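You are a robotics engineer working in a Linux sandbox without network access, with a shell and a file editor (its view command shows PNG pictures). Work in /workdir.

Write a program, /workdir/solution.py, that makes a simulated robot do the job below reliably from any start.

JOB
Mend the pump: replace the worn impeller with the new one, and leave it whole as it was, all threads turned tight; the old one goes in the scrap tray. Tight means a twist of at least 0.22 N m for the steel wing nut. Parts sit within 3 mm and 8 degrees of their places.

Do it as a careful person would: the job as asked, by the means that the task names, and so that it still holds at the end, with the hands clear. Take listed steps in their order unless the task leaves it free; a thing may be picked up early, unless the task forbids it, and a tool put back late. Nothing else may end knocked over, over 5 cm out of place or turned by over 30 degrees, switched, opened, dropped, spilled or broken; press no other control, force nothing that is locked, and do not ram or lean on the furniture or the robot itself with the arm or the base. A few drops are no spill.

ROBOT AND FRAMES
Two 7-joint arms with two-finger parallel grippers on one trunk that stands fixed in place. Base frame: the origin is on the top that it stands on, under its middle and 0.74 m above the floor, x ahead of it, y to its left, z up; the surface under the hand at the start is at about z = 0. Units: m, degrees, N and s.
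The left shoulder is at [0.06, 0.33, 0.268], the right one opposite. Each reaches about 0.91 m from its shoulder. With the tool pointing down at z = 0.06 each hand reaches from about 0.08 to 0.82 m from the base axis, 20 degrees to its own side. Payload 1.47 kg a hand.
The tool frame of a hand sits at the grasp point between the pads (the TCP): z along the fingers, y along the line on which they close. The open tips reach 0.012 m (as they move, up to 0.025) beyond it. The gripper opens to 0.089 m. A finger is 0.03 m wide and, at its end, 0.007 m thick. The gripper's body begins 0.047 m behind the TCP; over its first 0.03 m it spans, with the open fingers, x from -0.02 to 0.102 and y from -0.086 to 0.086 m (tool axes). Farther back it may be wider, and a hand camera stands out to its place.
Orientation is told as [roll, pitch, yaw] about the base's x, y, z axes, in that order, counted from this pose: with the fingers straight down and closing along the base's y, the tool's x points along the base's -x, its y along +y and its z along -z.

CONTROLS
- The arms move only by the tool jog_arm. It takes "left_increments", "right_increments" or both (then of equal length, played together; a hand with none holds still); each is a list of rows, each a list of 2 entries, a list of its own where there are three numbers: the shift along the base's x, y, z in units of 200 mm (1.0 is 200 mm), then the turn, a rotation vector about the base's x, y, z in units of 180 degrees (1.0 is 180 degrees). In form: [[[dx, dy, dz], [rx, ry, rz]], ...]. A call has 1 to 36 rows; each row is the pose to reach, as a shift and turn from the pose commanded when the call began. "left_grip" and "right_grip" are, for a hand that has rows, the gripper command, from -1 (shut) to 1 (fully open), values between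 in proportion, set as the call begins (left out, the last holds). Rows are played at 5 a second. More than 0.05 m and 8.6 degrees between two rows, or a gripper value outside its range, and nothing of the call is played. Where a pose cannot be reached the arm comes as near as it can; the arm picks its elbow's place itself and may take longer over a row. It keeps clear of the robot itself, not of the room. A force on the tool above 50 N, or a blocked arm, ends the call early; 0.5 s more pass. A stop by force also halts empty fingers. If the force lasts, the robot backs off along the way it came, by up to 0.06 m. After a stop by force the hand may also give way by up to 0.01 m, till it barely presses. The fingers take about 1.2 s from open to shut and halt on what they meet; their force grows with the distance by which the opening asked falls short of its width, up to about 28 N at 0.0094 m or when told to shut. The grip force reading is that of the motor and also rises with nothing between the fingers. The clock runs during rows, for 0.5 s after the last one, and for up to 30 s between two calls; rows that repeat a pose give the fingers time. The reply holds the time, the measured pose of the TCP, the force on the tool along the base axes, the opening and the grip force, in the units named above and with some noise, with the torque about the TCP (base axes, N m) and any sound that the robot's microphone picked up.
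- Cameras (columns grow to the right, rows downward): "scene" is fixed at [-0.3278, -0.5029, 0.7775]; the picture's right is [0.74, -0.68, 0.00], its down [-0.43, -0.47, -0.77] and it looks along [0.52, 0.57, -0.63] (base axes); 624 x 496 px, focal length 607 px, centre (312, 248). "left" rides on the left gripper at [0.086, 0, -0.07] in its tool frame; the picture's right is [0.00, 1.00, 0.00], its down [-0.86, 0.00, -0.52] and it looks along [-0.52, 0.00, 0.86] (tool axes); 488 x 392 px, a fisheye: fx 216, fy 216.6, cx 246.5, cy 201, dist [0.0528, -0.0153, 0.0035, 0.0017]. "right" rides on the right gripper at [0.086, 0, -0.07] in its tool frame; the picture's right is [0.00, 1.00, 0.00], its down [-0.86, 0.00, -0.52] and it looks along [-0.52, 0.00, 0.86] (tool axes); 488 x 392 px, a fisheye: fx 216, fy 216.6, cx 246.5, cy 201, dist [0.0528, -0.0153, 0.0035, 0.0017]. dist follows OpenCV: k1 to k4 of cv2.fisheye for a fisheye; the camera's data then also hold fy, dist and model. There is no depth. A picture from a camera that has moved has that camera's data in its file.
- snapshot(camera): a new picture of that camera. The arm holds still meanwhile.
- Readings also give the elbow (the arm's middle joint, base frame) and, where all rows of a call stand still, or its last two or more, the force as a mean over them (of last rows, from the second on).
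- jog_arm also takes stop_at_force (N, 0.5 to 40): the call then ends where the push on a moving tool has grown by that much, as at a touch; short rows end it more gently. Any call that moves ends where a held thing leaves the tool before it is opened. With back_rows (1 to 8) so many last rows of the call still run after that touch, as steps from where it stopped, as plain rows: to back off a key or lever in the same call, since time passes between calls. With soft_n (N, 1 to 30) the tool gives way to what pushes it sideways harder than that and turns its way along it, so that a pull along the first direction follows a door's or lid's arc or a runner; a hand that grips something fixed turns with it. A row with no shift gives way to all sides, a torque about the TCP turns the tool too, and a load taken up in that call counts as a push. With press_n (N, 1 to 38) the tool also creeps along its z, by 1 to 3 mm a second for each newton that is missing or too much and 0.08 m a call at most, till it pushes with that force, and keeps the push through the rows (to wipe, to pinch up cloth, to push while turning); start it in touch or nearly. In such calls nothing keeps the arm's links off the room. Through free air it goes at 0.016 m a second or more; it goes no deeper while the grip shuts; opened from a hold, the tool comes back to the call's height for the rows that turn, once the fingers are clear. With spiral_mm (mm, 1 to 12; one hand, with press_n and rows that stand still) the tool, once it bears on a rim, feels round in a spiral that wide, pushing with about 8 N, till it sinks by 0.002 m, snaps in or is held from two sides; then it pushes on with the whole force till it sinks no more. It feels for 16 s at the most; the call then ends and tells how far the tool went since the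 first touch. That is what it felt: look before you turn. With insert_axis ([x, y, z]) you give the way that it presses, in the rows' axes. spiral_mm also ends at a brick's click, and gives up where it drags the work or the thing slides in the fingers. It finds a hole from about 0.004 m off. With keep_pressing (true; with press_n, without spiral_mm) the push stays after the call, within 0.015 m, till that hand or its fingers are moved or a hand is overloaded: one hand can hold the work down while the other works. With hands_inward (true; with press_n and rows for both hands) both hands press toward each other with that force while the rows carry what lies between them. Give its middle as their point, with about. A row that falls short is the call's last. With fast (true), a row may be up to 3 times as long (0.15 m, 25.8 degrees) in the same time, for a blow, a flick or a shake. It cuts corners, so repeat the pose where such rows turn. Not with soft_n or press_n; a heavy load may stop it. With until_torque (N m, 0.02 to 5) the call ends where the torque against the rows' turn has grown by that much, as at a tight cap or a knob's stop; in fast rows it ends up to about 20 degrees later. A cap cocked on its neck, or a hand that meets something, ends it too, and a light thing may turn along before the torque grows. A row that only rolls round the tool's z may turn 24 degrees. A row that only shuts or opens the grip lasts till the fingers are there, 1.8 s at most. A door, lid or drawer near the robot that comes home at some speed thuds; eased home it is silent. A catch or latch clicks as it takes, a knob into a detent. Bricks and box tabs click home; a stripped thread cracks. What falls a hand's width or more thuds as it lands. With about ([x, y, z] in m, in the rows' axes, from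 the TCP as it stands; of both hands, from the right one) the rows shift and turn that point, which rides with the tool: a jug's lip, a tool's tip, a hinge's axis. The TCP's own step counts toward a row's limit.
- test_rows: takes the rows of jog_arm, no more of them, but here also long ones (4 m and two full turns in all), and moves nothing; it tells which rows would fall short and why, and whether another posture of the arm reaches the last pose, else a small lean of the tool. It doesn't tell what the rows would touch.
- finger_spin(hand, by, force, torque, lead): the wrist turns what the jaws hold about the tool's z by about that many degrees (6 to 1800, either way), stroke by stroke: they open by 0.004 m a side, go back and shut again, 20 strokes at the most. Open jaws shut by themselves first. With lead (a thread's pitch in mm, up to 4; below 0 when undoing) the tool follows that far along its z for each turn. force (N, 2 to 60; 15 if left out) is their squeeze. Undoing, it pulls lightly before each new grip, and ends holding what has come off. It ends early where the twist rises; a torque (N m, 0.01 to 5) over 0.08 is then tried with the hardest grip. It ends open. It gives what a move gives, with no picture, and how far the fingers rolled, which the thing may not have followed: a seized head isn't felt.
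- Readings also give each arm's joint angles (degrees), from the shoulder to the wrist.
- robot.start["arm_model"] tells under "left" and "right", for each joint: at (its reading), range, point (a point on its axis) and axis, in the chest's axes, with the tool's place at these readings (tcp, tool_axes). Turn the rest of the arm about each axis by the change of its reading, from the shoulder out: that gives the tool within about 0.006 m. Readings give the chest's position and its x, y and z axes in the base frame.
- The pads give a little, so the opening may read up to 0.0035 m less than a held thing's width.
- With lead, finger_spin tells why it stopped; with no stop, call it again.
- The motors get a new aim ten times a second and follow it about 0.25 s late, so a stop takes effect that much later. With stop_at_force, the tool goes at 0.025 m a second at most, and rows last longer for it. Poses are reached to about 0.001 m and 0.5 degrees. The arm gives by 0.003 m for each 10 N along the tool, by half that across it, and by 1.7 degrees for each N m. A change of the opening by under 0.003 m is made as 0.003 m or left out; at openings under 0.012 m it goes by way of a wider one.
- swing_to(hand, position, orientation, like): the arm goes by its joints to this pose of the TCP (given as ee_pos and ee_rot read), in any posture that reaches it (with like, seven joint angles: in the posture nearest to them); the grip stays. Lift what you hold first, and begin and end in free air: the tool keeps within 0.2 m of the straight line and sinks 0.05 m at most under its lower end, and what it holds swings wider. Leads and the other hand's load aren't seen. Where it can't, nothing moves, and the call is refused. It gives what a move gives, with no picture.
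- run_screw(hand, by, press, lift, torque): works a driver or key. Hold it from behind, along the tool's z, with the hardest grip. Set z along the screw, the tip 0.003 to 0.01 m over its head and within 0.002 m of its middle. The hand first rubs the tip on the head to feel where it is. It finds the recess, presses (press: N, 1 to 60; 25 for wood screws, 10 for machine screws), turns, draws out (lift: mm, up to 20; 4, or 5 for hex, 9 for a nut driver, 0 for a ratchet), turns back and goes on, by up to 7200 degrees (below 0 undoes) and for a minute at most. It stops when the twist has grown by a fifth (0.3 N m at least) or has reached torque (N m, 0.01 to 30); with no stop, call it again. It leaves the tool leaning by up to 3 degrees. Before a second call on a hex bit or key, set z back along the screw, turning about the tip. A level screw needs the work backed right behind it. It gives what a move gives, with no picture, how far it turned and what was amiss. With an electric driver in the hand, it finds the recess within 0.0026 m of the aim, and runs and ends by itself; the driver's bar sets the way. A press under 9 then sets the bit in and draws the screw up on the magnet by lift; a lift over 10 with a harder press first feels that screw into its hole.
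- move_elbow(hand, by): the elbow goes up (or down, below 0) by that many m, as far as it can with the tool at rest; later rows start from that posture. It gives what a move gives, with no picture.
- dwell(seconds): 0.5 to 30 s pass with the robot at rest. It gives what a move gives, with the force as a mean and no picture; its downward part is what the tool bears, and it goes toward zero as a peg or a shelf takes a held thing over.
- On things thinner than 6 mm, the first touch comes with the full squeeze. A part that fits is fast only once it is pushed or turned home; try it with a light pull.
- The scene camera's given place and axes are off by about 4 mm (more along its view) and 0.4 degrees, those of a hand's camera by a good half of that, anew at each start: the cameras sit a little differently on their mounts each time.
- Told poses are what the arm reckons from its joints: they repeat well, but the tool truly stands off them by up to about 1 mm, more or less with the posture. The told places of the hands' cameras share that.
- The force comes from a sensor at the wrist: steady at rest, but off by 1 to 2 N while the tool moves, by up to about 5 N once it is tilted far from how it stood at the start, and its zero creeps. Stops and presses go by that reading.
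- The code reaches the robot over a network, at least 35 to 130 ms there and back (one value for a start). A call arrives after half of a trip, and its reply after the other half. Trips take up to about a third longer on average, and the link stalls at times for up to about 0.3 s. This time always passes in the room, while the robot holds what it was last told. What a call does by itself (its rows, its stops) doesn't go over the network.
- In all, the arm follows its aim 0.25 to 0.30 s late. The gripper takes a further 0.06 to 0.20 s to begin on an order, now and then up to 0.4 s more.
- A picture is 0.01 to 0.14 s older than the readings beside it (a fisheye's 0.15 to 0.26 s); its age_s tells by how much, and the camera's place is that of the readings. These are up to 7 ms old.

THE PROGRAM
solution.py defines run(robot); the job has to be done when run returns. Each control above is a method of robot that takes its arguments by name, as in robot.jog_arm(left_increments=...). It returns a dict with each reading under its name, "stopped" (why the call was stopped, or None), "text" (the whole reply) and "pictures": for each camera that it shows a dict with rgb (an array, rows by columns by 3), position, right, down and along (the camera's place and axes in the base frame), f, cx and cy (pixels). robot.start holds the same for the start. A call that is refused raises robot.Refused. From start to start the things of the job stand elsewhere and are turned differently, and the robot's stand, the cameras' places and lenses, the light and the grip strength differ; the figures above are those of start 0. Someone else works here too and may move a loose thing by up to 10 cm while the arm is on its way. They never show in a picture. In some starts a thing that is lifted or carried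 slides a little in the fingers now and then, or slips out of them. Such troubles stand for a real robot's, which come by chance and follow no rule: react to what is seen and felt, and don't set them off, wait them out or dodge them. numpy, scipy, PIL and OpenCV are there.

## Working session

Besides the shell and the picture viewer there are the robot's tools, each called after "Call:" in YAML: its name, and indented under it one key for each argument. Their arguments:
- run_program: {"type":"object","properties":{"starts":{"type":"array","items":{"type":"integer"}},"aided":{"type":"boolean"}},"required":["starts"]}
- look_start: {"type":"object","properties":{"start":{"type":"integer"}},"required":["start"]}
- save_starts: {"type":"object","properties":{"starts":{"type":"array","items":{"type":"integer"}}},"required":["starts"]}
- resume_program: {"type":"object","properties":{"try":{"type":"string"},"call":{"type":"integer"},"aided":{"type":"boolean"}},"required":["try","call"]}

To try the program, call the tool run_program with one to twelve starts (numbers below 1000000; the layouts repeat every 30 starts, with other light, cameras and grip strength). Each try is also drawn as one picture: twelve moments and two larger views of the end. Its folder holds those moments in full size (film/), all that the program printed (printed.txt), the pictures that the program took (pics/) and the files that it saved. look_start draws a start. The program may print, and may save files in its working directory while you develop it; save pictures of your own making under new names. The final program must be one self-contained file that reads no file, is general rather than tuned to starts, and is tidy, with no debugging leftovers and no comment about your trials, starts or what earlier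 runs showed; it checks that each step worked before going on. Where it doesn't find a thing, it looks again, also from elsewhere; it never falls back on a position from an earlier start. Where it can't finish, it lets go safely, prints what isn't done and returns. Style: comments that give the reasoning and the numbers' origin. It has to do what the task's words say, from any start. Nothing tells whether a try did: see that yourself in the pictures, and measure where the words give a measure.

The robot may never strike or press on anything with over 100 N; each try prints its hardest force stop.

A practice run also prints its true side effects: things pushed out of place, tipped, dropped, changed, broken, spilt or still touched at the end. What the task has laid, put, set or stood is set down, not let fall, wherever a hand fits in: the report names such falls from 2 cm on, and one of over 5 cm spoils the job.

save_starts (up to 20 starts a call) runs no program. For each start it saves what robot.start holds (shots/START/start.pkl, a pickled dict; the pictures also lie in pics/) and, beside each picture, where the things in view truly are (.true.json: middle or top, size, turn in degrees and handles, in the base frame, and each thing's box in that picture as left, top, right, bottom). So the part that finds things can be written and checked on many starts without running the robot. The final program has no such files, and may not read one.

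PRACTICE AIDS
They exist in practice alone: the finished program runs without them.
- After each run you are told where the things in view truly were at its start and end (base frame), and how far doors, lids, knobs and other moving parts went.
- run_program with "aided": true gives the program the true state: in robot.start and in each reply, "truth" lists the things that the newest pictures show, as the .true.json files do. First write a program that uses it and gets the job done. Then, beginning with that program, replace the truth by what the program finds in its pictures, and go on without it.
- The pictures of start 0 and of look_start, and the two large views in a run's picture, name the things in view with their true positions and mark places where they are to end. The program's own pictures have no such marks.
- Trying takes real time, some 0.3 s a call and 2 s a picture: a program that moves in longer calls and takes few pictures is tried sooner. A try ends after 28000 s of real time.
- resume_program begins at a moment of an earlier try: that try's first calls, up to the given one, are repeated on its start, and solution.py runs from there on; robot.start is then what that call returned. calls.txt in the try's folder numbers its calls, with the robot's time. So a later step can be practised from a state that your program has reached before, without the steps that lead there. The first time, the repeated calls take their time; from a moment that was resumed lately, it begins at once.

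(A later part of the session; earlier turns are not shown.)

```bash
cd /workdir; ls; wc -l src/*.py; cat src/a_head.py src/b_shape.py
```

```text
__pycache__
dev
mont.py
old
pics
runs
shots
solution.py
src
start0
summ.py
   90 src/a_head.py
  129 src/b_shape.py
  229 src/c_view.py
  147 src/d_arm.py
  709 src/e_job.py
    2 src/f_run.py
 1306 total
"""Mend the pump: take it apart, scrap the worn impeller and build it up again round the new one.

The order is that of the pump's leaflet. From the top down there are three wing nuts, the strainer,
the wear ring, the housing (its gasket clings under it as a rule), the snap cap and the impeller.
The right hand does all the work. It finds each part with its own camera just before it takes it,
and looks at it again once it has let go.

Lengths are in m, angles in degrees and forces in N; places are in the base frame. The parts' sizes
and colours are measured from close-up pictures of them.
"""
from contextlib import suppress
from dataclasses import dataclass, replace
from functools import partial
from itertools import chain
from typing import Callable

import cv2
import numpy as np
from scipy import ndimage
from scipy.optimize import least_squares
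from scipy.spatial.transform import Rotation

UP = np.array([0.0, 0.0, 1.0])
STILL = (np.zeros(3), np.zeros(3))

# The robot, from its description.
SHOULDER = np.array([0.06, -0.33, 0.268])
REACH = 0.725  # from the shoulder to the wrist, with the elbow still a little bent
WRIST = 0.308  # behind the TCP
CAMERA_OFFSET = 0.086
FULL_OPENING = 0.089
FINGER_TIP = 0.025  # how far half-shut fingers reach beyond the TCP
MOST_TWIST = 150  # of the last wrist joint, whose range is 175 either way

# The pump and the room.
STUD_CIRCLE = 0.062
STUD_TOP = 0.175
STRAINER_TOP = 0.167
PLATE = 0.028  # the top of the strainer's plate, over its foot
SPIGOT_TOP = 0.106
GASKET_THICKNESS = 0.003
PITCH = 0.001
THREAD_TURNS = 6  # from a nut's seat to the end of its stud's thread
TRAY_FLOOR = 0.004
OVER_PUMP = 0.205  # 0.018 over the wings of the nuts
OVER_ALL = 0.285  # 0.02 over the standing leaflets, the tallest things on the table
WALL = 0.62  # x; the wall behind the table is too near the wood's colour to be told by it

TIGHT = 0.4  # N m: the 0.22 asked for, with room for the wrist sensor's error and for settling
LYING_BACK = -64  # a lean that leaves a toppled nut 26 off upright; up to 42 it falls on its foot
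TRIES = 5  # for each step

# Hand places and yaws from which the camera sees all of the table that the right arm can work on,
# and each bit of it from two sides.
LOOKOUTS = [(np.array([0.42, -0.33, 0.33]), -180), (np.array([0.45, -0.30, 0.33]), -100),
            (np.array([0.20, -0.12, 0.33]), -125), (np.array([0.25, 0.20, 0.33]), -110)]


class Trouble(Exception):
    """A step did not work, and may be tried again."""


def unit(degrees):
    angle = np.radians(degrees)
    return np.stack([np.cos(angle), np.sin(angle)], -1)


def wrap(degrees, period=360):
    return (degrees + period / 2) % period - period / 2


def length(vectors):
    return np.linalg.norm(vectors, axis=-1)


def bearing(vector):
    return np.degrees(np.arctan2(vector[1], vector[0]))


def point(xy, z):
    """Points from places on the table's plan and their heights."""
    xy = np.asarray(xy, float)
    return np.concatenate([xy, np.broadcast_to(z, xy.shape[:-1])[..., None]], -1)


def square(centre, span, step):
    offsets = np.arange(-span, span, step)
    return centre + np.stack(np.meshgrid(offsets, offsets, indexing='ij'), -1)


# ---------------------------------------------------------------------------------------- shapes
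# A shape is a table of edge points: in each row a place (3 numbers) and the edge's direction (3).
# Its origin is the middle of the part's foot. A pose is (x, y, height of the foot, yaw).

def circle(z, radius, centre=(0.0, 0.0)):
    """A level circle. Small ones get more than their share of rows, or they would not count."""
    angles = np.linspace(0, 360, int(10 + 1200 * radius), endpoint=False)
    return np.c_[point(centre + radius * unit(angles), z), point(unit(angles + 90), 0)]


def strip(corners, half_width, spacing=0.0025):
    """The two long edges of a strip that runs through these corners."""
    rows = []
    for start, end in zip(np.array(corners)[:-1], np.array(corners)[1:]):
        along = (end - start) / length(end - start)
        aside = np.cross(UP, along) / length(along[:2])
        for place in np.linspace(start, end, 2 * round(length(end - start) / spacing) + 1)[1::2]:
            rows += [np.r_[place + side * half_width * aside, along] for side in (-1, 1)]
    return np.array(rows)


def outline(half, z):
    """The edge of a flat shape that is alike on both sides of the x axis, from one side's corners."""
    corners = point(np.r_[half, np.multiply(half, (1, -1))[::-1], half[:1]], z)
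    return strip(corners, 0, 0.002)[::2]


def pipe(yaw, start, end, z, radius):
    """The sides of a level pipe that points away from the axis, and the top half of its mouth."""
    cos, sin = unit(np.arange(0, 181, 15)).T
    mouth = np.c_[end + 0 * cos, radius * cos, z + radius * sin, 0 * cos, -sin, cos]
    return placed(np.r_[strip([(start, 0, z), (end, 0, z)], radius), mouth], (0, 0, 0, yaw))[0]


def stud(centre, sight):
    """The outline of a 6 mm stud's upper part, for an eye that looks along sight."""
    aside = 0.003 * np.array([-sight[1], sight[0]]) / length(sight)
    sides = [np.r_[centre + side * aside, z, UP]
             for side in (-1, 1) for z in np.arange(0.14, STUD_TOP - 0.001, 0.002)]
    return np.r_[sides, circle(STUD_TOP - 0.001, 0.003, centre)]


def placed(edges, poses):
    """The edges at each of the poses."""
    poses = np.atleast_2d(poses)
    turn = np.exp(1j * np.radians(poses[:, 3:]))
    place, along = turn * (edges[:, 0] + 1j * edges[:, 1]), turn * (edges[:, 3] + 1j * edges[:, 4])
    return np.stack(np.broadcast_arrays(
        place.real + poses[:, :1], place.imag + poses[:, 1:2], edges[:, 2] + poses[:, 2:3],
        along.real, along.imag, edges[:, 5]), -1)


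def around(count, *edges):
    """So many copies of the edges, evenly round the axis."""
    poses = [(0, 0, 0, 360 * k / count) for k in range(count)]
    return placed(np.vstack(edges), poses).reshape(-1, 6)


def lattice(pose, steps, counts):
    """The poses up to so many steps to either side of this one."""
    axes = [value + step * np.arange(-count, count + 1)
            for value, step, count in zip(pose, steps, counts)]
    return np.stack(np.meshgrid(*axes), -1).reshape(-1, 4)


@dataclass
class Shape:
    radius: float  # of the whole part
    face: tuple  # height and radius of a circle on which its colour shows from above
    rims: np.ndarray  # edges round the axis, which tell the place
    marks: np.ndarray = None  # edges that tell the yaw
    period: float = 0  # the turn after which it looks the same; 0 if it is round


STUD = (STUD_CIRCLE, 0.0)
OUTLET = pipe(-60, 0.058, 0.086, 0.02, 0.0112)
NUT = Shape(0.018, (0.012, 0.0056), np.r_[circle(0.012, 0.0075), circle(0.012, 0.0037)],
            around(2, strip([(0.008, 0, 0.013), (0.0165, 0, 0.0195)], 0.0018, 0.002)), 180)
# A nut on its side, seen from above, with its foot along +x: the foot's face, the sides, the wings.
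TOPPLED_NUT = outline([(0.01, 0.0075), (0.008, 0.0075), (-0.001, 0.017), (-0.008, 0.017), (-0.01, 0.015),
                       (-0.01, 0.0105), (-0.002, 0.0075)], 0.008)
STRAINER = Shape(0.073, (PLATE, 0.04), np.r_[circle(PLATE, 0.073), circle(0.05, 0.015)],
                 around(3, circle(PLATE, 0.004, STUD)), 120)
RING = Shape(0.029, (0.014, 0.022), np.r_[circle(0.014, 0.0285), circle(0.014, 0.015)])
HOUSING = Shape(0.088, (0.04, 0.04),
                np.r_[circle(0.055, 0.025), circle(0.055, 0.02), circle(0.039, 0.053)],
                np.r_[around(3, circle(0.011, 0.004, STUD), circle(0.011, 0.009, STUD)), OUTLET], 360)
CAP = Shape(0.009, (0.012, 0.005), circle(0.012, 0.009))
IMPELLER = Shape(0.038, (0.008, 0.025),
                 np.r_[circle(0.026, 0.011), circle(0.026, 0.0042), circle(0.002, 0.038)],
                 around(6, strip([(0.0175, -0.014, 0.0135), (0.0268, -0.0133, 0.0135),
                                  (0.0363, -0.0073, 0.0135)], 0.0013, 0.004)), 60)
GASKET = Shape(0.056, (0.003, 0.0515), np.r_[circle(0.003, 0.056), circle(0.003, 0.047)])
MOTOR = Shape(0.074, (SPIGOT_TOP, 0.03), np.r_[circle(0.1, 0.074), circle(SPIGOT_TOP, 0.046)])


@dataclass(eq=False)
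class Part:
    """A part of the pump: its measures, and where it was last seen, held or put."""
    name: str
    shape: Shape
    colour: Callable
    seat: float  # the height of its foot on the pump
    clear: float = 0.0  # the height of the top of what it slides on
    hold: float = 0.0  # the TCP over its foot: the fingertips stay just off what lies under them
    width: float = 0.0  # of what the fingers close on
    opening: float = FULL_OPENING  # leaves some 8 mm a side
    stud: int = None  # for a nut, which stud it belongs on
    aside: float = 0.0  # the TCP from its axis, along the line on which the fingers close
    flat: bool = False  # so low that the fingers ride up over it unless their tips are on the table
    fitted: bool = True  # on the pump, and not loose
    turns: float = 0.0  # for a nut, how far it is undone
    xy: np.ndarray = None
    foot: float = 0.0
    yaw: float = 0.0
    home_yaw: float = None  # how it sat at first, from the first stud's bearing
    spot: np.ndarray = None  # where it is to be laid down, with the hand at this yaw and lean
    hand_yaw: float = None
    lean: float = 0.0

    @property
    def is_nut(self):
        return self.stud is not None

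    def grip(self, foot, yaw):
        """Where a hand at this yaw holds the part when its foot is there."""
        return foot + point(self.aside * unit(yaw + 90), self.hold)
```

```bash
cd /workdir; cat src/c_view.py
```

```text
# ---------------------------------------------------------------------------------------- seeing

CELL = 0.005
GRID = square(np.array([0.3, -0.1]), 0.52, CELL)[32:-28]  # the table from the trunk to the wall
FOUND = 0.8  # an edge score: a part in its right place gives over 1, chance edges under 0.7


class View:
    """One picture of the hand's fisheye camera; mount corrects its told place and axes."""

    def __init__(self, picture, mount):
        self.picture = picture
        self.aim(mount)
        self.rgb = cv2.GaussianBlur(picture['rgb'].astype(np.float32), (0, 0), 0.7)
        # Each pixel's slope as a complex number, squared so that light-to-dark and dark-to-light
        # are alike, and scaled by the slopes nearby so that the lighting drops out. The 12 is about
        # what grain and wood grain give, and keeps them from counting as edges.
        dx, dy = (cv2.Scharr(self.rgb, -1, *order) / 32 for order in ((1, 0), (0, 1)))
        level = cv2.GaussianBlur((dx * dx + dy * dy).sum(2), (0, 0), 2.5) + 12
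        self.slopes = ((dx + 1j * dy) ** 2).sum(2) / level
        brown = self.brownness(point(GRID, 0))
        self.wood = np.median(brown[brown > 0.27])

    def aim(self, mount):
        told = np.array([self.picture[key] for key in ('right', 'down', 'along')], float)
        self.eye = np.array(self.picture['position']) + mount[:3] @ told
        self.axes = Rotation.from_rotvec(mount[3:]).as_matrix() @ told

    def pixels(self, points):
        """Column + 1j * row of each point; the lens ends at 1.1 rad from its axis."""
        lens, seen = self.picture, (points - self.eye) @ self.axes.T
        aside = np.hypot(seen[..., 0], seen[..., 1]) + 1e-12
        angle = np.arctan2(aside, seen[..., 2])
        bent = np.where(angle < 1.1, angle * np.polyval([*lens['dist'][::-1], 1], angle ** 2), 9)
        return (lens['cx'] + lens['f'] * bent / aside * seen[..., 0]
                + 1j * (lens['cy'] + lens['fy'] * bent / aside * seen[..., 1]))

    def step_at(self, place):
        """A search step that cannot jump over an edge there: most of a pixel."""
        return 0.8 * length(place - self.eye) / self.picture['f']

    @staticmethod
    def read(image, pixels):
        return cv2.remap(image, pixels.real.astype(np.float32), pixels.imag.astype(np.float32),
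                         cv2.INTER_CUBIC)

    # Colours are told by red = log(R / G) and yellow = log(G / B), which shade does not change.
    # Wood has about (0.3, 0.4), steel and plastic (0.1, 0.1), brass and the cap (0.3, over 0.8),
    # rust (0.5, 0.6) and the tray (0.9, 0.2). The limits lie midway between these.

    def tints(self, points):
        """Red and yellow at a table of points; NaN where it is too dark or out of sight."""
        rgb = self.read(self.rgb, self.pixels(points))
        level = np.log(np.where(rgb[..., 1:2] > 8, np.maximum(rgb, 0) + 4, np.nan))
        return level[..., 0] - level[..., 1], level[..., 1] - level[..., 2]

    def brownness(self, points):
        """NaN for colours that are no shade of brown or grey."""
        red, yellow = self.tints(points)
        return np.where((red < 0.7) & (yellow < red + 0.3), (red + yellow) / 2, np.nan)

    def paleness(self, points):
        """Reckoned from the wood in the same picture, so that a colour cast drops out."""
        return np.nan_to_num(self.wood - self.brownness(points), nan=1.0)

    def is_grey(self, points):
        return abs(self.paleness(points) - 0.3) < 0.2

    def is_rusty(self, points):
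        return self.paleness(points) < -0.06

    def is_yellow(self, points):
        red, yellow = self.tints(points)
        return (yellow > red + 0.35) & (red > -0.1)

    def is_red(self, points):
        red, yellow = self.tints(points)
        return (red > 0.6) & (yellow < red - 0.3)

    def is_reddish(self, points):
        """Redder than most of these points: enough for a line that is blurred with its ground."""
        red, yellow = self.tints(points)
        return (red - yellow > np.nanmedian(red - yellow) + 0.25) & (red > 0.3)

    def shows_colour(self, part, feet):
        """Whether most of the part's face has its colour, for a table of places of its foot."""
        z, radius = part.shape.face
        face = point(radius * unit(np.arange(0, 360, 45)), z)
        return np.mean([part.colour(self, feet + offset) for offset in face], 0) > 0.5

    def shows_gasket(self, xy):
        """Whether it is on the motor at xy. Under the housing, 3 mm of its near side still show."""
        ways = unit(bearing(self.eye[:2] - xy) + np.arange(-60, 61, 3))
        band = xy + np.arange(0.047, 0.06, 0.001)[:, None, None] * ways
        return self.is_red(point(band, 0.1 + GASKET_THICKNESS)).any(0).mean() > 0.3

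    def is_upright(self, nut):
        """For a nut in this pose: on its head it looks alike, but hides its far wing."""
        away = bearing(nut[:2] - self.eye[:2])
        tip = nut[:2] + np.outer([0.012, 0.014, 0.016], unit(away + wrap(nut[3] - away, 180)))
        return self.is_grey(point([tip], nut[2] + 0.0195)).any()

    def confirms(self, part, pose, score):
        return score > FOUND and self.shows_colour(part, pose[None, None, :3]).all()

    def match(self, edges, poses):
        """For each pose, how well the picture's edges lie on these and run the same way."""
        scores, poses = [], np.atleast_2d(poses)
        for some in np.array_split(poses, len(poses) // 2000 + 1):
            rows = placed(edges, some)
            pixels = self.pixels(rows[..., :3])
            way = self.pixels(rows[..., :3] + 0.0005 * rows[..., 3:]) - pixels + 1e-9
            seen = self.read(self.slopes.real, pixels) + 1j * self.read(self.slopes.imag, pixels)
            scores.append(-(seen * way.conj() / way).real.mean(1))
        return np.concatenate(scores)

    def best(self, edges, poses):
        return poses[self.match(edges, poses).argmax()]

    def polish(self, edges, pose, steps):
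        for share in (0.5, 0.2, 0.08):
            pose = self.best(edges, lattice(pose, share * steps, 2 * (steps > 0)))
        return pose, self.match(edges, pose)[0]

    def centre(self, shape, guess, span, depth=0.0):
        """The pose within span (and depth in height) of guess where the rims fit, and its score."""
        step = self.step_at(guess[:3])
        steps = step * np.array([1, 1, 2 * bool(depth), 0])
        counts = np.round(np.array([span, span, depth / 2, 0]) / step)
        return self.polish(shape.rims, self.best(shape.rims, lattice(guess, steps, counts)), steps)

    def fit(self, shape, guess, span):
        """The same with the yaw, where the shape has one."""
        pose, score = self.centre(shape, guess, span)
        if not shape.period:
            return pose, score
        step = self.step_at(guess[:3])
        steps = np.array([step, step, 0, np.degrees(step / shape.radius)])
        turns = lattice(pose, steps, (0, 0, 0, int(shape.period / 2 / steps[3]) + 1))
        return self.polish(np.r_[shape.rims, shape.marks], self.best(shape.marks, turns), steps)

    def sightings(self, part, floor_at):
        """Poses in this view that look like the part, best first; floor_at is NaN where it can't lie."""
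        below = self.eye[:2]
        places = square(below, 0.28, self.step_at(point(below, 0)))
        feet = point(places, floor_at(places))
        feet = feet[self.shows_colour(part, np.nan_to_num(feet)) & np.isfinite(feet[..., 2])]
        found = []
        if len(feet):
            poses = np.c_[feet, np.zeros(len(feet))]
            poses = poses[np.argsort(-self.match(part.shape.rims, poses))]
            while len(poses) and len(found) < 6:
                found.append(self.fit(part.shape, poses[0], 0.002))
                poses = poses[length(poses[:, :2] - poses[0, :2]) > part.shape.radius]
        return sorted(found, key=lambda pair: -pair[1])

    def toppled_nuts(self):
        """Poses of nuts on their sides. They show no round rim, but a grey patch of 2 to 8 sq cm."""
        places = square(self.eye[:2], 0.25, 0.002)
        labels, _ = ndimage.label(self.is_grey(point(places, 0.008)))
        areas = np.bincount(labels.ravel()) * 0.002 ** 2
        steps = np.array([0.001, 0.001, 0, 6])
        for label in np.flatnonzero((areas > 2e-4) & (areas < 8e-4)):
            poses = lattice((*places[labels == label].mean(0), 0, 0), steps, (5, 5, 0, 30))
            pose, score = self.polish(TOPPLED_NUT, self.best(TOPPLED_NUT, poses), steps)
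            if score > 1.2 * FOUND:
                yield pose

    def tray(self):
        """The middle of the red tray (0.125 by 0.115) if all of it shows, else None."""
        labels, count = ndimage.label(self.is_red(point(GRID, 0.02)))
        for label in range(1, count + 1):
            cells = GRID[labels == label].astype(np.float32)
            middle, sides, _ = cv2.minAreaRect(cells)
            if 0.103 < min(sides) and max(sides) < 0.14 and len(cells) * CELL ** 2 > 0.006:
                return np.array(middle)
        return None


def gap(mask):
    """Each cell's distance from the mask."""
    return ndimage.distance_transform_edt(~mask) * CELL


def sample(field, xy):
    cells = (xy.reshape(-1, 2) - GRID[0, 0]) / CELL
    return ndimage.map_coordinates(field, cells.T, order=1, mode='nearest').reshape(xy.shape[:-1])


class Table:
    """A plan of the table: each cell's distance from anything on it, and from tall things."""

    def __init__(self, views, pump, low_things):
        # Things hide other cells in each view, so a cell is bare if two views show wood there, or
        # three nearly so (a sheen makes wood paler). Specks under 0.024 wide are noise.
        pale = np.sort([view.paleness(point(GRID, 0)) for view in views], 0)
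        wood = (pale[1] < 0.08) | (pale[2] < 0.18)
        taken = gap(gap(ndimage.median_filter(~wood, 3)) > 0.012) > 0.012
        wall, self.pump = GRID[..., 0] > WALL, pump
        # A cream label passes for wood too, so whatever a red border encloses is filled in. Such
        # a thin line shows only from nearby.
        red = np.any([view.is_reddish(point(GRID, 0.015)) & (length(GRID - view.eye[:2]) < 0.42)
                      for view in views], 0)
        self.bare = gap(taken | wall | (gap(gap(red) > 0.035) > 0.035))
        # Whatever else is over 0.08 wide is taken to be tall. The arm avoids the robot by itself.
        taken &= (GRID[..., 0] > 0.13) & (length(GRID - pump) > 0.11)
        for xy, radius in low_things:
            self.mark(xy, 0.7 * radius)
            taken &= length(GRID - xy) > radius
        self.tall = gap(wall | taken & (gap(gap(~taken) > 0.04) < 0.065))

    def mark(self, xy, radius):
        """Note that something has come to lie here."""
        self.bare = np.minimum(self.bare, length(GRID - xy) - radius)

    def hand_room(self, xy, yaw, lean):
        """The least gap from tall things and the pump to the hand: wrist, camera and two sides."""
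        ahead, aside, tilt = unit(yaw), unit(yaw + 90), np.sin(np.radians(lean))
        discs = [(xy - 0.15 * tilt * ahead, 0.055), (xy - (CAMERA_OFFSET + 0.16 * tilt) * ahead, 0.025),
                 (xy + 0.055 * aside, 0.03), (xy - 0.055 * aside, 0.03)]
        return np.min([np.minimum(sample(self.tall, centre), length(centre - self.pump) - 0.085) - radius
                       for centre, radius in discs], 0)

    def cruise(self, start, end):
        """The height to keep on this way; the hand is 0.105 wide of its TCP at most."""
        room = sample(self.tall, np.linspace(start, end, 30)).min()
        return OVER_PUMP if room > 0.115 else OVER_ALL
```

```bash
cd /workdir; cat src/d_arm.py
```

```text
# ---------------------------------------------------------------------------------------- moving

def attitude(yaw, lean):
    """The hand's turn from straight down; a lean takes the wrist toward the camera's side."""
    return Rotation.from_euler('yz', [-lean, yaw], degrees=True)


def easy_yaw(xy):
    """The yaw at which the last wrist joint is in the middle of its range."""
    return bearing(xy[:2] - SHOULDER[:2]) - 180


def backed_off(target, yaw, lean, rise):
    """So much higher than target, back along the fingers, and drawn in as far as the reach asks."""
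    back = attitude(yaw, lean).apply(UP)
    place = target + rise * (back / back[2] if lean > 0 else UP)
    wrist = place + WRIST * back - SHOULDER
    excess = 1 - np.sqrt(REACH ** 2 - wrist[2] ** 2) / length(wrist[:2])
    return place - point(max(excess, 0) * wrist[:2], 0)


def increments(rows):
    """Rows of shift and turn in the units of jog_arm."""
    return [[(shift / 0.2).tolist(), (turn / 180).tolist()] for shift, turn in rows]


class Arm:
    """The right arm. Moves are reckoned from the measured pose, so errors do not add up."""

    def __init__(self, robot):
        self.robot = robot
        self.reply = robot.start
        self.opening = FULL_OPENING
        self.load = None
        self.snapped = False

    @property
    def pos(self):
        return np.array(self.reply['right_ee_pos'])

    @property
    def yaw(self):
        """Not wrapped: the wrist joint tells which turn the hand is in."""
        rough = easy_yaw(self.pos) - self.reply['right_joint angles'][6]
        return rough + wrap(self.reply['right_ee_rot'][2] - rough)

    @property
    def lean(self):
        """Leans come in steps of 4 degrees, which keeps the reading's noise out."""
        return -4.0 * round(self.reply['right_ee_rot'][1] / 4)

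    @property
    def width(self):
        return self.reply['right_grip_width']

    @property
    def push(self):
        return self.reply['right_wrist_force'][2]

    def row_to(self, target, yaw, lean):
        now = Rotation.from_euler('xyz', self.reply['right_ee_rot'], degrees=True)
        return target - self.pos, (attitude(yaw, lean) * now.inv()).as_rotvec(degrees=True)

    def jog(self, rows, **options):
        """Play the rows and see that the load is still held; true if the call was stopped."""
        self.reply = self.robot.jog_arm(right_increments=increments(rows), **options)
        self.snapped |= 'snap' in self.reply['text']
        part = self.load
        if part and not part.fitted:
            part.xy = self.pos[:2] - part.aside * unit(self.yaw + 90)
        if part and ('left the tool' in self.reply['text'] or self.width < part.width - 0.005):
            self.load = None
            raise Trouble(f'the {part.name} slipped out of the fingers')
        return bool(self.reply['stopped'])

    def reaches(self, way, yaw, lean):
        """The first row goes half the way, so that a turn of over 180 is tried the right way round."""
        half = self.row_to((self.pos + way[0]) / 2, (self.yaw + yaw) / 2, lean)
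        rows = increments([half] + [self.row_to(place, yaw, lean) for place in way])
        return 'every row is in reach' in self.robot.test_rows(right_increments=rows)['text']

    def move(self, target, yaw=None, lean=None, **options):
        """Go straight, in rows under the limits of 0.05 m and 8.6 degrees and calls under 180."""
        start = np.r_[self.pos, self.yaw, self.lean]
        end = np.r_[target, start[3] if yaw is None else yaw, self.lean if lean is None else lean]
        steps = int(max(length((end - start)[:3]) / 0.04, length((end - start)[3:]) / 7.5)) + 1
        for leg in np.array_split(np.linspace(start, end, steps + 1)[1:], (steps + 19) // 20):
            stopped = self.jog([self.row_to(pose[:3], *pose[3:]) for pose in leg], **options)
            if stopped or length(self.pos - leg[-1, :3]) > 0.012:
                raise Trouble(f'the hand did not get to {np.round(leg[-1, :3], 3)}')

    def raise_elbow(self):
        """After work near the trunk the elbow stays out sideways, low enough to sweep the table."""
        elbow = self.reply['right_elbow'] - SHOULDER
        if abs(elbow[:2] @ unit(easy_yaw(self.pos) + 90)) > 0.12:
            self.reply = self.robot.move_elbow(hand='right', by=0.3)

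    def back_off(self, rise):
        self.move(backed_off(self.pos, self.yaw, self.lean, rise))

    def settle(self, target, yaw=None, within=0.0004):
        """Take out the millimetre that a move leaves; in part steps, as the joints stick a little."""
        for _ in range(3):
            shift, turn = self.row_to(target, self.yaw if yaw is None else yaw, self.lean)
            if length(shift[:2]) < within and abs(shift[2]) < 2 * within and length(turn) < 0.4:
                return
            self.jog([(0.7 * shift, 0.7 * turn)])

    def feel(self, shift, force, step):
        """Move till the push has grown by force; true at a touch."""
        steps = min(int(length(shift) / step) + 1, 36)
        rows = [(shift * (i + 1) / steps, np.zeros(3)) for i in range(steps)]
        return self.jog(rows, stop_at_force=force)

    def feel_to(self, z, force, step):
        return self.feel(UP * (z - self.pos[2]), force, step)

    def nudge(self, rise):
        """The second row stands still, so the force is read as a mean."""
        self.jog([(UP * rise, np.zeros(3))] * 2)

    def spiral(self):
        self.jog([STILL] * 2, press_n=8, spiral_mm=3, insert_axis=[0, 0, -1])

    def roll(self, degrees, rise=0.0, step=23.0, **options):
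        """Turn about the vertical; rows that only roll may be 24 degrees long, others 8.6."""
        steps = min(int(abs(degrees) / (min(step, 8) if self.lean else step)) + 1, 36)
        shares = np.arange(1, steps + 1) / steps
        return self.jog([(UP * rise * share, UP * degrees * share) for share in shares], **options)

    def open(self, opening):
        self.load, self.opening = None, opening
        if abs(self.width - opening) > 0.003:
            self.jog([STILL], right_grip=2 * opening / FULL_OPENING - 1)

    def grip(self, part):
        self.jog([STILL], right_grip=-1)
        if abs(self.width - part.width) > 0.003:
            raise Trouble(f'the fingers shut to {self.width} m, not on the {part.name}')
        self.load, part.lean = part, self.lean

    def picture(self):
        """A picture is up to 0.26 s older than its pose, so the arm rests first."""
        self.reply = self.robot.dwell(seconds=0.5)
        return self.robot.snapshot(camera='right')['pictures']['right']
```

```bash
cd /workdir; sed -n 1,360p src/e_job.py
```

```text
# ---------------------------------------------------------------------------------------- the job

class Job:
    def __init__(self, robot):
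        self.robot, self.arm = robot, Arm(robot)
        self.mount = np.zeros(6)
        self.table = self.tray = self.pump = None
        self.studs = 0.0  # the first stud's bearing from the pump's axis
        grey, yellow = View.is_grey, View.is_yellow
        self.nuts = [Part(f'{nth} wing nut', NUT, grey, STRAINER_TOP, STUD_TOP, 0.0285, 0.0145, 0.042, k)
                     for k, nth in enumerate(('first', 'second', 'third'))]
        self.strainer = Part('strainer', STRAINER, grey, 0.139, 0.151, 0.057, 0.030, 0.05)
        self.ring = Part('wear ring', RING, yellow, 0.148, 0.155, 0.028, 0.0564, 0.072)
        self.housing = Part('housing', HOUSING, grey, 0.100, STUD_TOP, 0.065, 0.0496, 0.066)
        self.cap = Part('impeller cap', CAP, yellow, 0.139, 0.147, 0.0275, 0.0178, 0.032)
        self.worn = Part('worn impeller', IMPELLER, View.is_rusty, 0.112, 0.147, 0.04, 0.0212, 0.036)
        self.new = Part('new impeller', IMPELLER, grey, 0.112, 0.147, 0.04, 0.0212, 0.036, fitted=False)
        # The gasket is wider than the jaws open, so it is taken by its wall.
        self.gasket = Part('gasket', GASKET, View.is_red, 0.1, STUD_TOP, 0.026, 0.0115, 0.028,
                           aside=0.05, flat=True)
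        self.motor = Part('motor', MOTOR, grey, 0.0)
        self.covers = [self.strainer, self.ring, self.housing, self.cap]
        self.stack = self.covers + [self.worn, self.new, self.motor]
        self.todo = []

    # -- what is where

    def top(self):
        return next(part for part in self.stack if part.fitted)

    def home(self, part):
        """The place of the part's foot on the pump."""
        xy = self.pump + STUD_CIRCLE * unit(self.studs + 120 * part.stud) if part.is_nut else self.pump
        return point(xy, part.seat + PITCH * part.turns)

    def neighbours(self, part):
        """The other parts that lie about."""
        return [other for other in self.nuts + self.stack if other is not part and not other.fitted]

    def floor(self, part, xy):
        """The height at which the part would lie loose at these places; NaN where it cannot."""
        z = np.where(length(xy - self.tray) < 0.055, TRAY_FLOOR, 0.0)
        z = np.where(sample(self.table.tall, xy) > 0, z, np.nan)
        on_pump = STRAINER_TOP if part.is_nut and self.strainer.fitted else np.nan
        z = np.where(length(xy - self.pump) < STRAINER.radius, on_pump, z)
        for other in self.neighbours(part) + [nut for nut in self.nuts if nut.fitted]:
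            z = np.where(length(xy - other.xy) < 0.7 * other.shape.radius, np.nan, z)
        if part is self.housing:
            z = np.where(length(xy - self.strainer.xy) < 0.025, PLATE, z)
            z = z - GASKET_THICKNESS * self.gasket.fitted
        return z

    # -- getting about

    def travel(self, target, yaw, lean):
        """Up, over and down; the last stretch slowly where the hand has little room."""
        arm, options = self.arm, {}
        top = arm.load.hold if arm.load else FINGER_TIP
        top += self.table.cruise(arm.pos[:2], target[:2]) if self.table else OVER_ALL
        if length(arm.pos[:2] - target[:2]) > 0.02 or abs(yaw - arm.yaw) > 20:
            if arm.pos[2] < top - 0.003:
                arm.back_off(top - arm.pos[2])
            arm.raise_elbow()
            if target[2] < top - 0.003:
                arm.move(backed_off(target, yaw, lean, top - target[2]), yaw, lean)
                arm.raise_elbow()
        if target[2] < min(arm.pos[2], OVER_PUMP) and self.table.hand_room(target[:2], yaw, lean) < 0:
            options['stop_at_force'] = 6
        arm.move(target, yaw, lean, **options)

    def look(self, target, yaw, lean=0.0):
        self.travel(backed_off(target, yaw, lean, 0), yaw, lean)
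        return View(self.arm.picture(), self.mount)

    def look_round(self, near=None):
        """New views for as long as they are asked for: first from over a place, then from afar."""
        poses = [(place, yaw + turn) for turn in (0, 40) for place, yaw in LOOKOUTS]
        if near is not None:
            near = np.array([min(near[0], WALL - 0.11), near[1]])
            z = self.table.cruise(near, near) + 0.04
            poses = [(point(near, z), easy_yaw(near) + turn) for turn in (0, 70, -70)] + poses
        for place, yaw in poses:
            if self.arm.reaches([backed_off(place, yaw, 0, rise) for rise in (0.33 - place[2], 0)], yaw, 0):
                yield self.look(place, yaw)

    def hand_pose(self, part, pose):
        """A yaw and lean that give the hand room to hold the part in this pose; None if out of reach."""
        xy, turn_home = pose[:2], self.turn_home(part, pose[3])
        wanted = (easy_yaw(xy) if part.hand_yaw is None else part.hand_yaw) - turn_home / 2
        if part.is_nut:
            # The wings have to lie between the pads, which bring them into line from 35 degrees off.
            wanted = easy_yaw(xy) + wrap(pose[3] - easy_yaw(xy), 180)
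            yaws = [wanted + turn + half for turn in (0, -15, 15, -35, 35) for half in (0, -180, 180)
                    if abs(wanted + half - easy_yaw(xy)) < MOST_TWIST - 15]
        else:
            yaws = [wanted + turn for turn in (0, -20, 20, -40, 40, -60, 60, -90, 90)
                    if abs(wanted + turn + turn_home - easy_yaw(self.pump)) < MOST_TWIST]
        options = [(yaw, lean) for lean in (0, 12, 20) for yaw in yaws
                   if lean >= part.lean and abs(yaw - easy_yaw(xy)) < MOST_TWIST]

        def want_of_room(option):
            tcp = part.grip(pose[:3], option[0])[:2]
            fingers = tcp + np.outer([-1, 1], (part.opening / 2 + 0.004) * unit(option[0] + 90))
            gaps = [length(fingers - other.xy).min() - other.shape.radius for other in self.neighbours(part)]
            if part.hold < 0.03:
                gaps.append(max(sample(self.table.bare, fingers).min(), 0))
            gaps = np.r_[np.subtract(gaps, 0.012), self.table.hand_room(tcp, *option)]
            # A leaning finger dips at one corner; only the impellers' high hubs leave room for that.
            dip = 0 if part.shape is IMPELLER else option[1] / 400
            return dip - np.minimum(gaps, 0).sum()

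        for yaw, lean in sorted(options, key=want_of_room):
            target = part.grip(pose[:3], yaw)
            way = [backed_off(target, yaw, lean, rise) for rise in (OVER_PUMP, 0.1)] + [target]
            if self.arm.reaches(way, yaw, lean):
                return yaw, lean
        return None

    # -- finding things

    def calibrate(self, xy):
        """Find how the camera really sits from five views of the strainer; None if it isn't there.

        As the hand turns about its own axis, a camera that is off sees the strainer wander, and the
        two heights tell a shift of the camera from a tilt.
        """
        views, seen = [], []
        for z, turn in ((0.33, 90), (0.27, 90), (0.27, 0), (0.27, -90), (0.33, -90)):
            view = self.look(point(xy, z), easy_yaw(xy) + turn)
            pose, score = view.centre(STRAINER, np.r_[xy, self.strainer.seat, 0], 0.018, depth=0.014)
            if not view.confirms(self.strainer, pose, score):
                return None
            views.append(view)
            seen.append(view.axes @ (pose[:3] - view.eye))

        def misfit(unknown):
            """In units of the likely error: the mount's as described, 0.3 mm across the line of sight."""
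            errors = [unknown[2:5] / 0.0025, unknown[5:] / 0.004]
            for view, place in zip(views, seen):
                view.aim(unknown[2:])
                error = view.axes @ (point(unknown[:2], self.strainer.seat) - view.eye) - place
                errors.append((error - 0.7 * place * (error @ place) / (place @ place)) / 0.0003)
            return np.concatenate(errors)

        solved = least_squares(misfit, np.r_[xy, self.mount], x_scale=0.001).x
        self.pump, self.mount = solved[:2], solved[2:]
        return views

    def survey(self):
        """Find the pump, the tray and the new impeller, and make a plan of the table."""
        views = [self.look(*lookout) for lookout in LOOKOUTS]

        def find(name, seen_in):
            for view in chain(views[::-1], self.look_round()):
                view.aim(self.mount)
                found = seen_in(view)
                if found is not None:
                    return found
            raise Trouble(f'the {name} is not to be seen')

        def best_place(part, height, least, view):
            found = view.sightings(part, lambda xy: height)
            return found[0][0][:2] if found and found[0][1] > least else None

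        def pump_in(view):
            # The camera's mount isn't known yet, which about halves the score.
            xy = best_place(self.strainer, self.strainer.seat, FOUND / 2, view)
            return None if xy is None else self.calibrate(xy)

        close = find('pump', pump_in)
        for view in views + close:
            view.aim(self.mount)
        self.find_studs(close[2], self.pump)
        for part in self.nuts + self.stack:
            part.xy = self.home(part)[:2]
        self.tray = find('scrap tray', View.tray)
        # The leaflets show impellers too, so more than the usual score is asked for.
        self.new.xy = find(self.new.name, partial(best_place, self.new, 0.0, 1.25 * FOUND))
        self.table = Table(views + close[::2], self.pump, [(self.tray, 0.1), (self.new.xy, 0.055)])

    def find_studs(self, view, xy):
        """Set the pump's place, near xy, and its bearing by its studs or their nuts and a wide rim."""
        edges = []
        for nut in self.nuts:
            centre = STUD_CIRCLE * unit(self.studs + 120 * nut.stud)
            edges.append(placed(NUT.rims, (*centre, self.home(nut)[2], 0))[0] if nut.fitted
                         else stud(centre, xy + centre - view.eye[:2]))
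        edges, step = np.vstack(edges), view.step_at(point(xy, STUD_TOP))
        turns = lattice((*xy, 0, 0), (0, 0, 0, 0.25), (0, 0, 0, 240))
        pose, steps = view.best(edges, turns), np.array([step, step, 0, 0.7])
        widest = self.strainer if self.strainer.fitted else self.motor
        edges = np.r_[edges, placed(widest.shape.rims, (0, 0, widest.seat, 0))[0]]
        pose, _ = view.polish(edges, view.best(edges, lattice(pose, steps, (5, 5, 0, 6))), steps)
        self.pump, self.studs = pose[:2], self.studs + pose[3]

    def sits_on_pump(self, part, yaw=None, lean=0.0):
        """Look for the part in its place on the pump, from up to three sides, and note how it sits."""
        easy = easy_yaw(self.home(part))
        sides = ((easy if yaw is None else yaw, lean, 0.008), (easy + 60, 0, 0.02), (easy - 60, 0, 0.11))
        home = self.home(part)
        self.arm.open(part.opening)
        for yaw, lean, span in sides:
            view = self.look(point(home[:2], 0.26), yaw, lean)
            # The studs hide the holes that tell the yaw of the strainer and the housing.
            fit = view.centre if part in (self.strainer, self.housing) else view.fit
            pose, score = fit(part.shape, np.r_[home, 0], 0.006 if part.is_nut else span)
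            if view.confirms(part, pose, score):
                part.xy, part.foot, part.yaw = pose[:2], pose[2], pose[3]
                if not part.is_nut:
                    self.find_studs(view, part.xy)
                if not self.strainer.fitted and part is not self.strainer:
                    self.gasket.fitted = view.shows_gasket(self.pump)
                if part is self.strainer:
                    part.yaw = self.studs
                elif part is self.housing:
                    thirds = lattice((*pose[:3], self.studs), (0, 0, 0, 120), (0, 0, 0, 1))
                    part.yaw = view.best(OUTLET, thirds)[3]
                if part.home_yaw is None:
                    part.home_yaw = part.yaw - self.studs
                return True
        return False

    def find_on_pump(self, part, yaw=None, lean=0.0):
        if not self.sits_on_pump(part, yaw, lean):
            raise Trouble(f'the {part.name} is not to be seen on the pump')

    def places_to_try(self, part):
        """Where a loose part was last, and then whatever looks like it, there and farther off."""
        last = np.r_[part.xy, self.floor(part, part.xy), part.yaw]
        if np.isfinite(last[2]):
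            yield last
        for view in self.look_round(part.xy):
            for pose, score in view.sightings(part, partial(self.floor, part)):
                # Print on a box or the robot's screws can pass for a small part from afar.
                cluttered = pose[2] == 0 and sample(self.table.bare, pose[:2]) <= 0
                if score > FOUND * (1.5 if cluttered and part.shape.radius < 0.02 else 1):
                    yield pose
            for pose in view.toppled_nuts() if part.is_nut else ():
                if self.floor(part, pose[:2]) == 0 and self.stand_up(part, pose[:2]):
                    yield np.r_[part.xy, 0, part.yaw]

    def find_loose(self, part):
        """Find a part that lies about, and end just over it with the hand turned to take it."""
        self.arm.open(part.opening)
        for guess in self.places_to_try(part):
            for _ in range(3):
                hand = self.hand_pose(part, guess)
                if not hand:
                    break
                # From this height the whole part shows between the fingers.
                rise = 0.05 + part.shape.radius
                view = self.look(backed_off(part.grip(guess[:3], hand[0]), *hand, rise), *hand)
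                found, score = view.fit(part.shape, guess, 0.02)
                if not view.confirms(part, found, score) or np.isnan(self.floor(part, found[:2])):
                    break
                turned = part.shape.period and abs(wrap(found[3] - guess[3], part.shape.period)) > 25
                if length(found[:2] - guess[:2]) < 0.01 and not turned:
                    part.xy, part.foot, part.yaw = found[:2], found[2], found[3]
                    if part.is_nut and not view.is_upright(found):
                        self.tip_over(part)
                        raise Trouble(f'the {part.name} stood on its head')
                    return
                guess = found
        raise Trouble(f'the {part.name} is not to be found')

    def turn_home(self, part, yaw):
        """The least turn that brings a part from this yaw to how it sat on the pump."""
        if part.is_nut or part is self.worn or not part.shape.period:
            return 0.0
        home_yaw = (self.worn if part is self.new else part).home_yaw
        return wrap(self.studs + home_yaw - yaw, part.shape.period)

    def find_tray(self):
        above = self.look(point(self.tray, 0.28), self.worn.hand_yaw, self.worn.lean)
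        for view in chain([above], self.look_round(self.tray)):
            found = view.tray()
            if found is not None:
                self.tray = found
                return
        raise Trouble('the scrap tray is not to be seen')

    def plan_spots(self, parts):
        """Choose where each of these parts is to lie, the largest first, and the hand's yaw for it."""
        def room_for(part):
            return max(part.shape.radius, part.opening / 2 + 0.02)

        taken = [(other.xy, other) for other in self.neighbours(None) if other not in parts]
        # From 0.24 to 0.62 out from its shoulder, the arm still gets at a part that is moved by 0.1.
        cells = GRID[::2, ::2].reshape(-1, 2)
        cells = cells[(cells[:, 0] > 0.21) & (abs(length(cells - SHOULDER[:2]) - 0.43) < 0.19)]
        stretch = np.maximum(length(cells - SHOULDER[:2]) - 0.56, 0)
        middle = np.array([(easy_yaw(cell) + easy_yaw(self.pump)) / 2 for cell in cells])
        for part in sorted(parts, key=lambda part: -part.shape.radius):
            spare = sample(self.table.bare, cells) - room_for(part)
            for xy, other in taken:
                apart = max(room_for(part) + other.shape.radius, room_for(other) + part.shape.radius)
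                spare = np.minimum(spare, length(cells - xy) - apart)
            options = []
            for turn in (0, -30, 30, -60, 60):
                margin = np.minimum(spare, self.table.hand_room(cells, middle + turn, 0))
                # A margin of 0.008 comes first, then one of 0.02, then a short way. At 0.26 from
                # the pump the hand can still take a part that someone moves 0.1 toward it.
                cost = (abs(length(cells - self.pump) - 0.26) + 0.0003 * abs(turn) + 2 * stretch
                        - 8 * np.minimum(margin, 0.02) - 100 * np.minimum(margin - 0.008, 0))
                best = cost.argmin()
                options.append((cost[best], margin[best], cells[best], middle[best] + turn))
            _, margin, part.spot, part.hand_yaw = min(options, key=lambda option: option[0])
            if margin < -0.005:
                raise Trouble(f'there is no room to lay the {part.name} down')
            taken.append((part.spot, part))

    # -- handling parts

    def grasp(self, part, yaw):
        arm, target = self.arm, part.grip(point(part.xy, part.foot), yaw)
        arm.open(part.opening)
        self.travel(backed_off(target, yaw, arm.lean, 0.045), yaw, arm.lean)
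        if arm.feel(target - arm.pos, 5, step=0.005):
            raise Trouble(f'the fingers met something on their way to the {part.name}')
        arm.settle(target, yaw)
        if part.flat:
            arm.feel_to(target[2] - 0.007, 2.5, step=0.0015)
        arm.grip(part)

    def let_go(self, part):
        self.arm.open(part.opening)
        self.arm.back_off(0.045)

    def lift_off(self, part):
        """Draw the held part off its studs or shaft. The cap pops off, which can stop the first pull."""
        z = part.clear + part.hold + 0.008
        if self.arm.pos[2] < z and all(self.arm.feel_to(z, 20, step=0.005) for _ in range(2)):
            self.let_go(part)
            raise Trouble(f'the {part.name} sticks')
        part.fitted = False
        if part is self.housing:
            self.gasket.fitted = False

    def pick_up(self, part):
        if not part.fitted:
            self.find_loose(part)
            self.grasp(part, self.arm.yaw + (self.wings_off(part) if part.is_nut else 0))
        elif part.is_nut:
            self.unscrew(part)
            self.lift_off(part)
        else:
            self.find_on_pump(part, part.hand_yaw, part.lean)
            self.grasp(part, self.arm.yaw)
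            self.lift_off(part)

    def wings_off(self, nut):
        """The turn from the hand to the nut's wings, unless the hand stands off them for room."""
        off = wrap(nut.yaw - self.arm.yaw, 180)
        return off * (self.table.hand_room(nut.xy, self.arm.yaw + off, self.arm.lean) >= 0)

    def set_down(self, part, xy):
        """Lower the part till it bears, and only then let go."""
        floor = np.nan_to_num(self.floor(part, xy))
        arm, z, before = self.arm, floor + part.hold, self.arm.yaw
        self.travel(part.grip(point(xy, floor + 0.065), part.hand_yaw), part.hand_yaw, part.lean)
```

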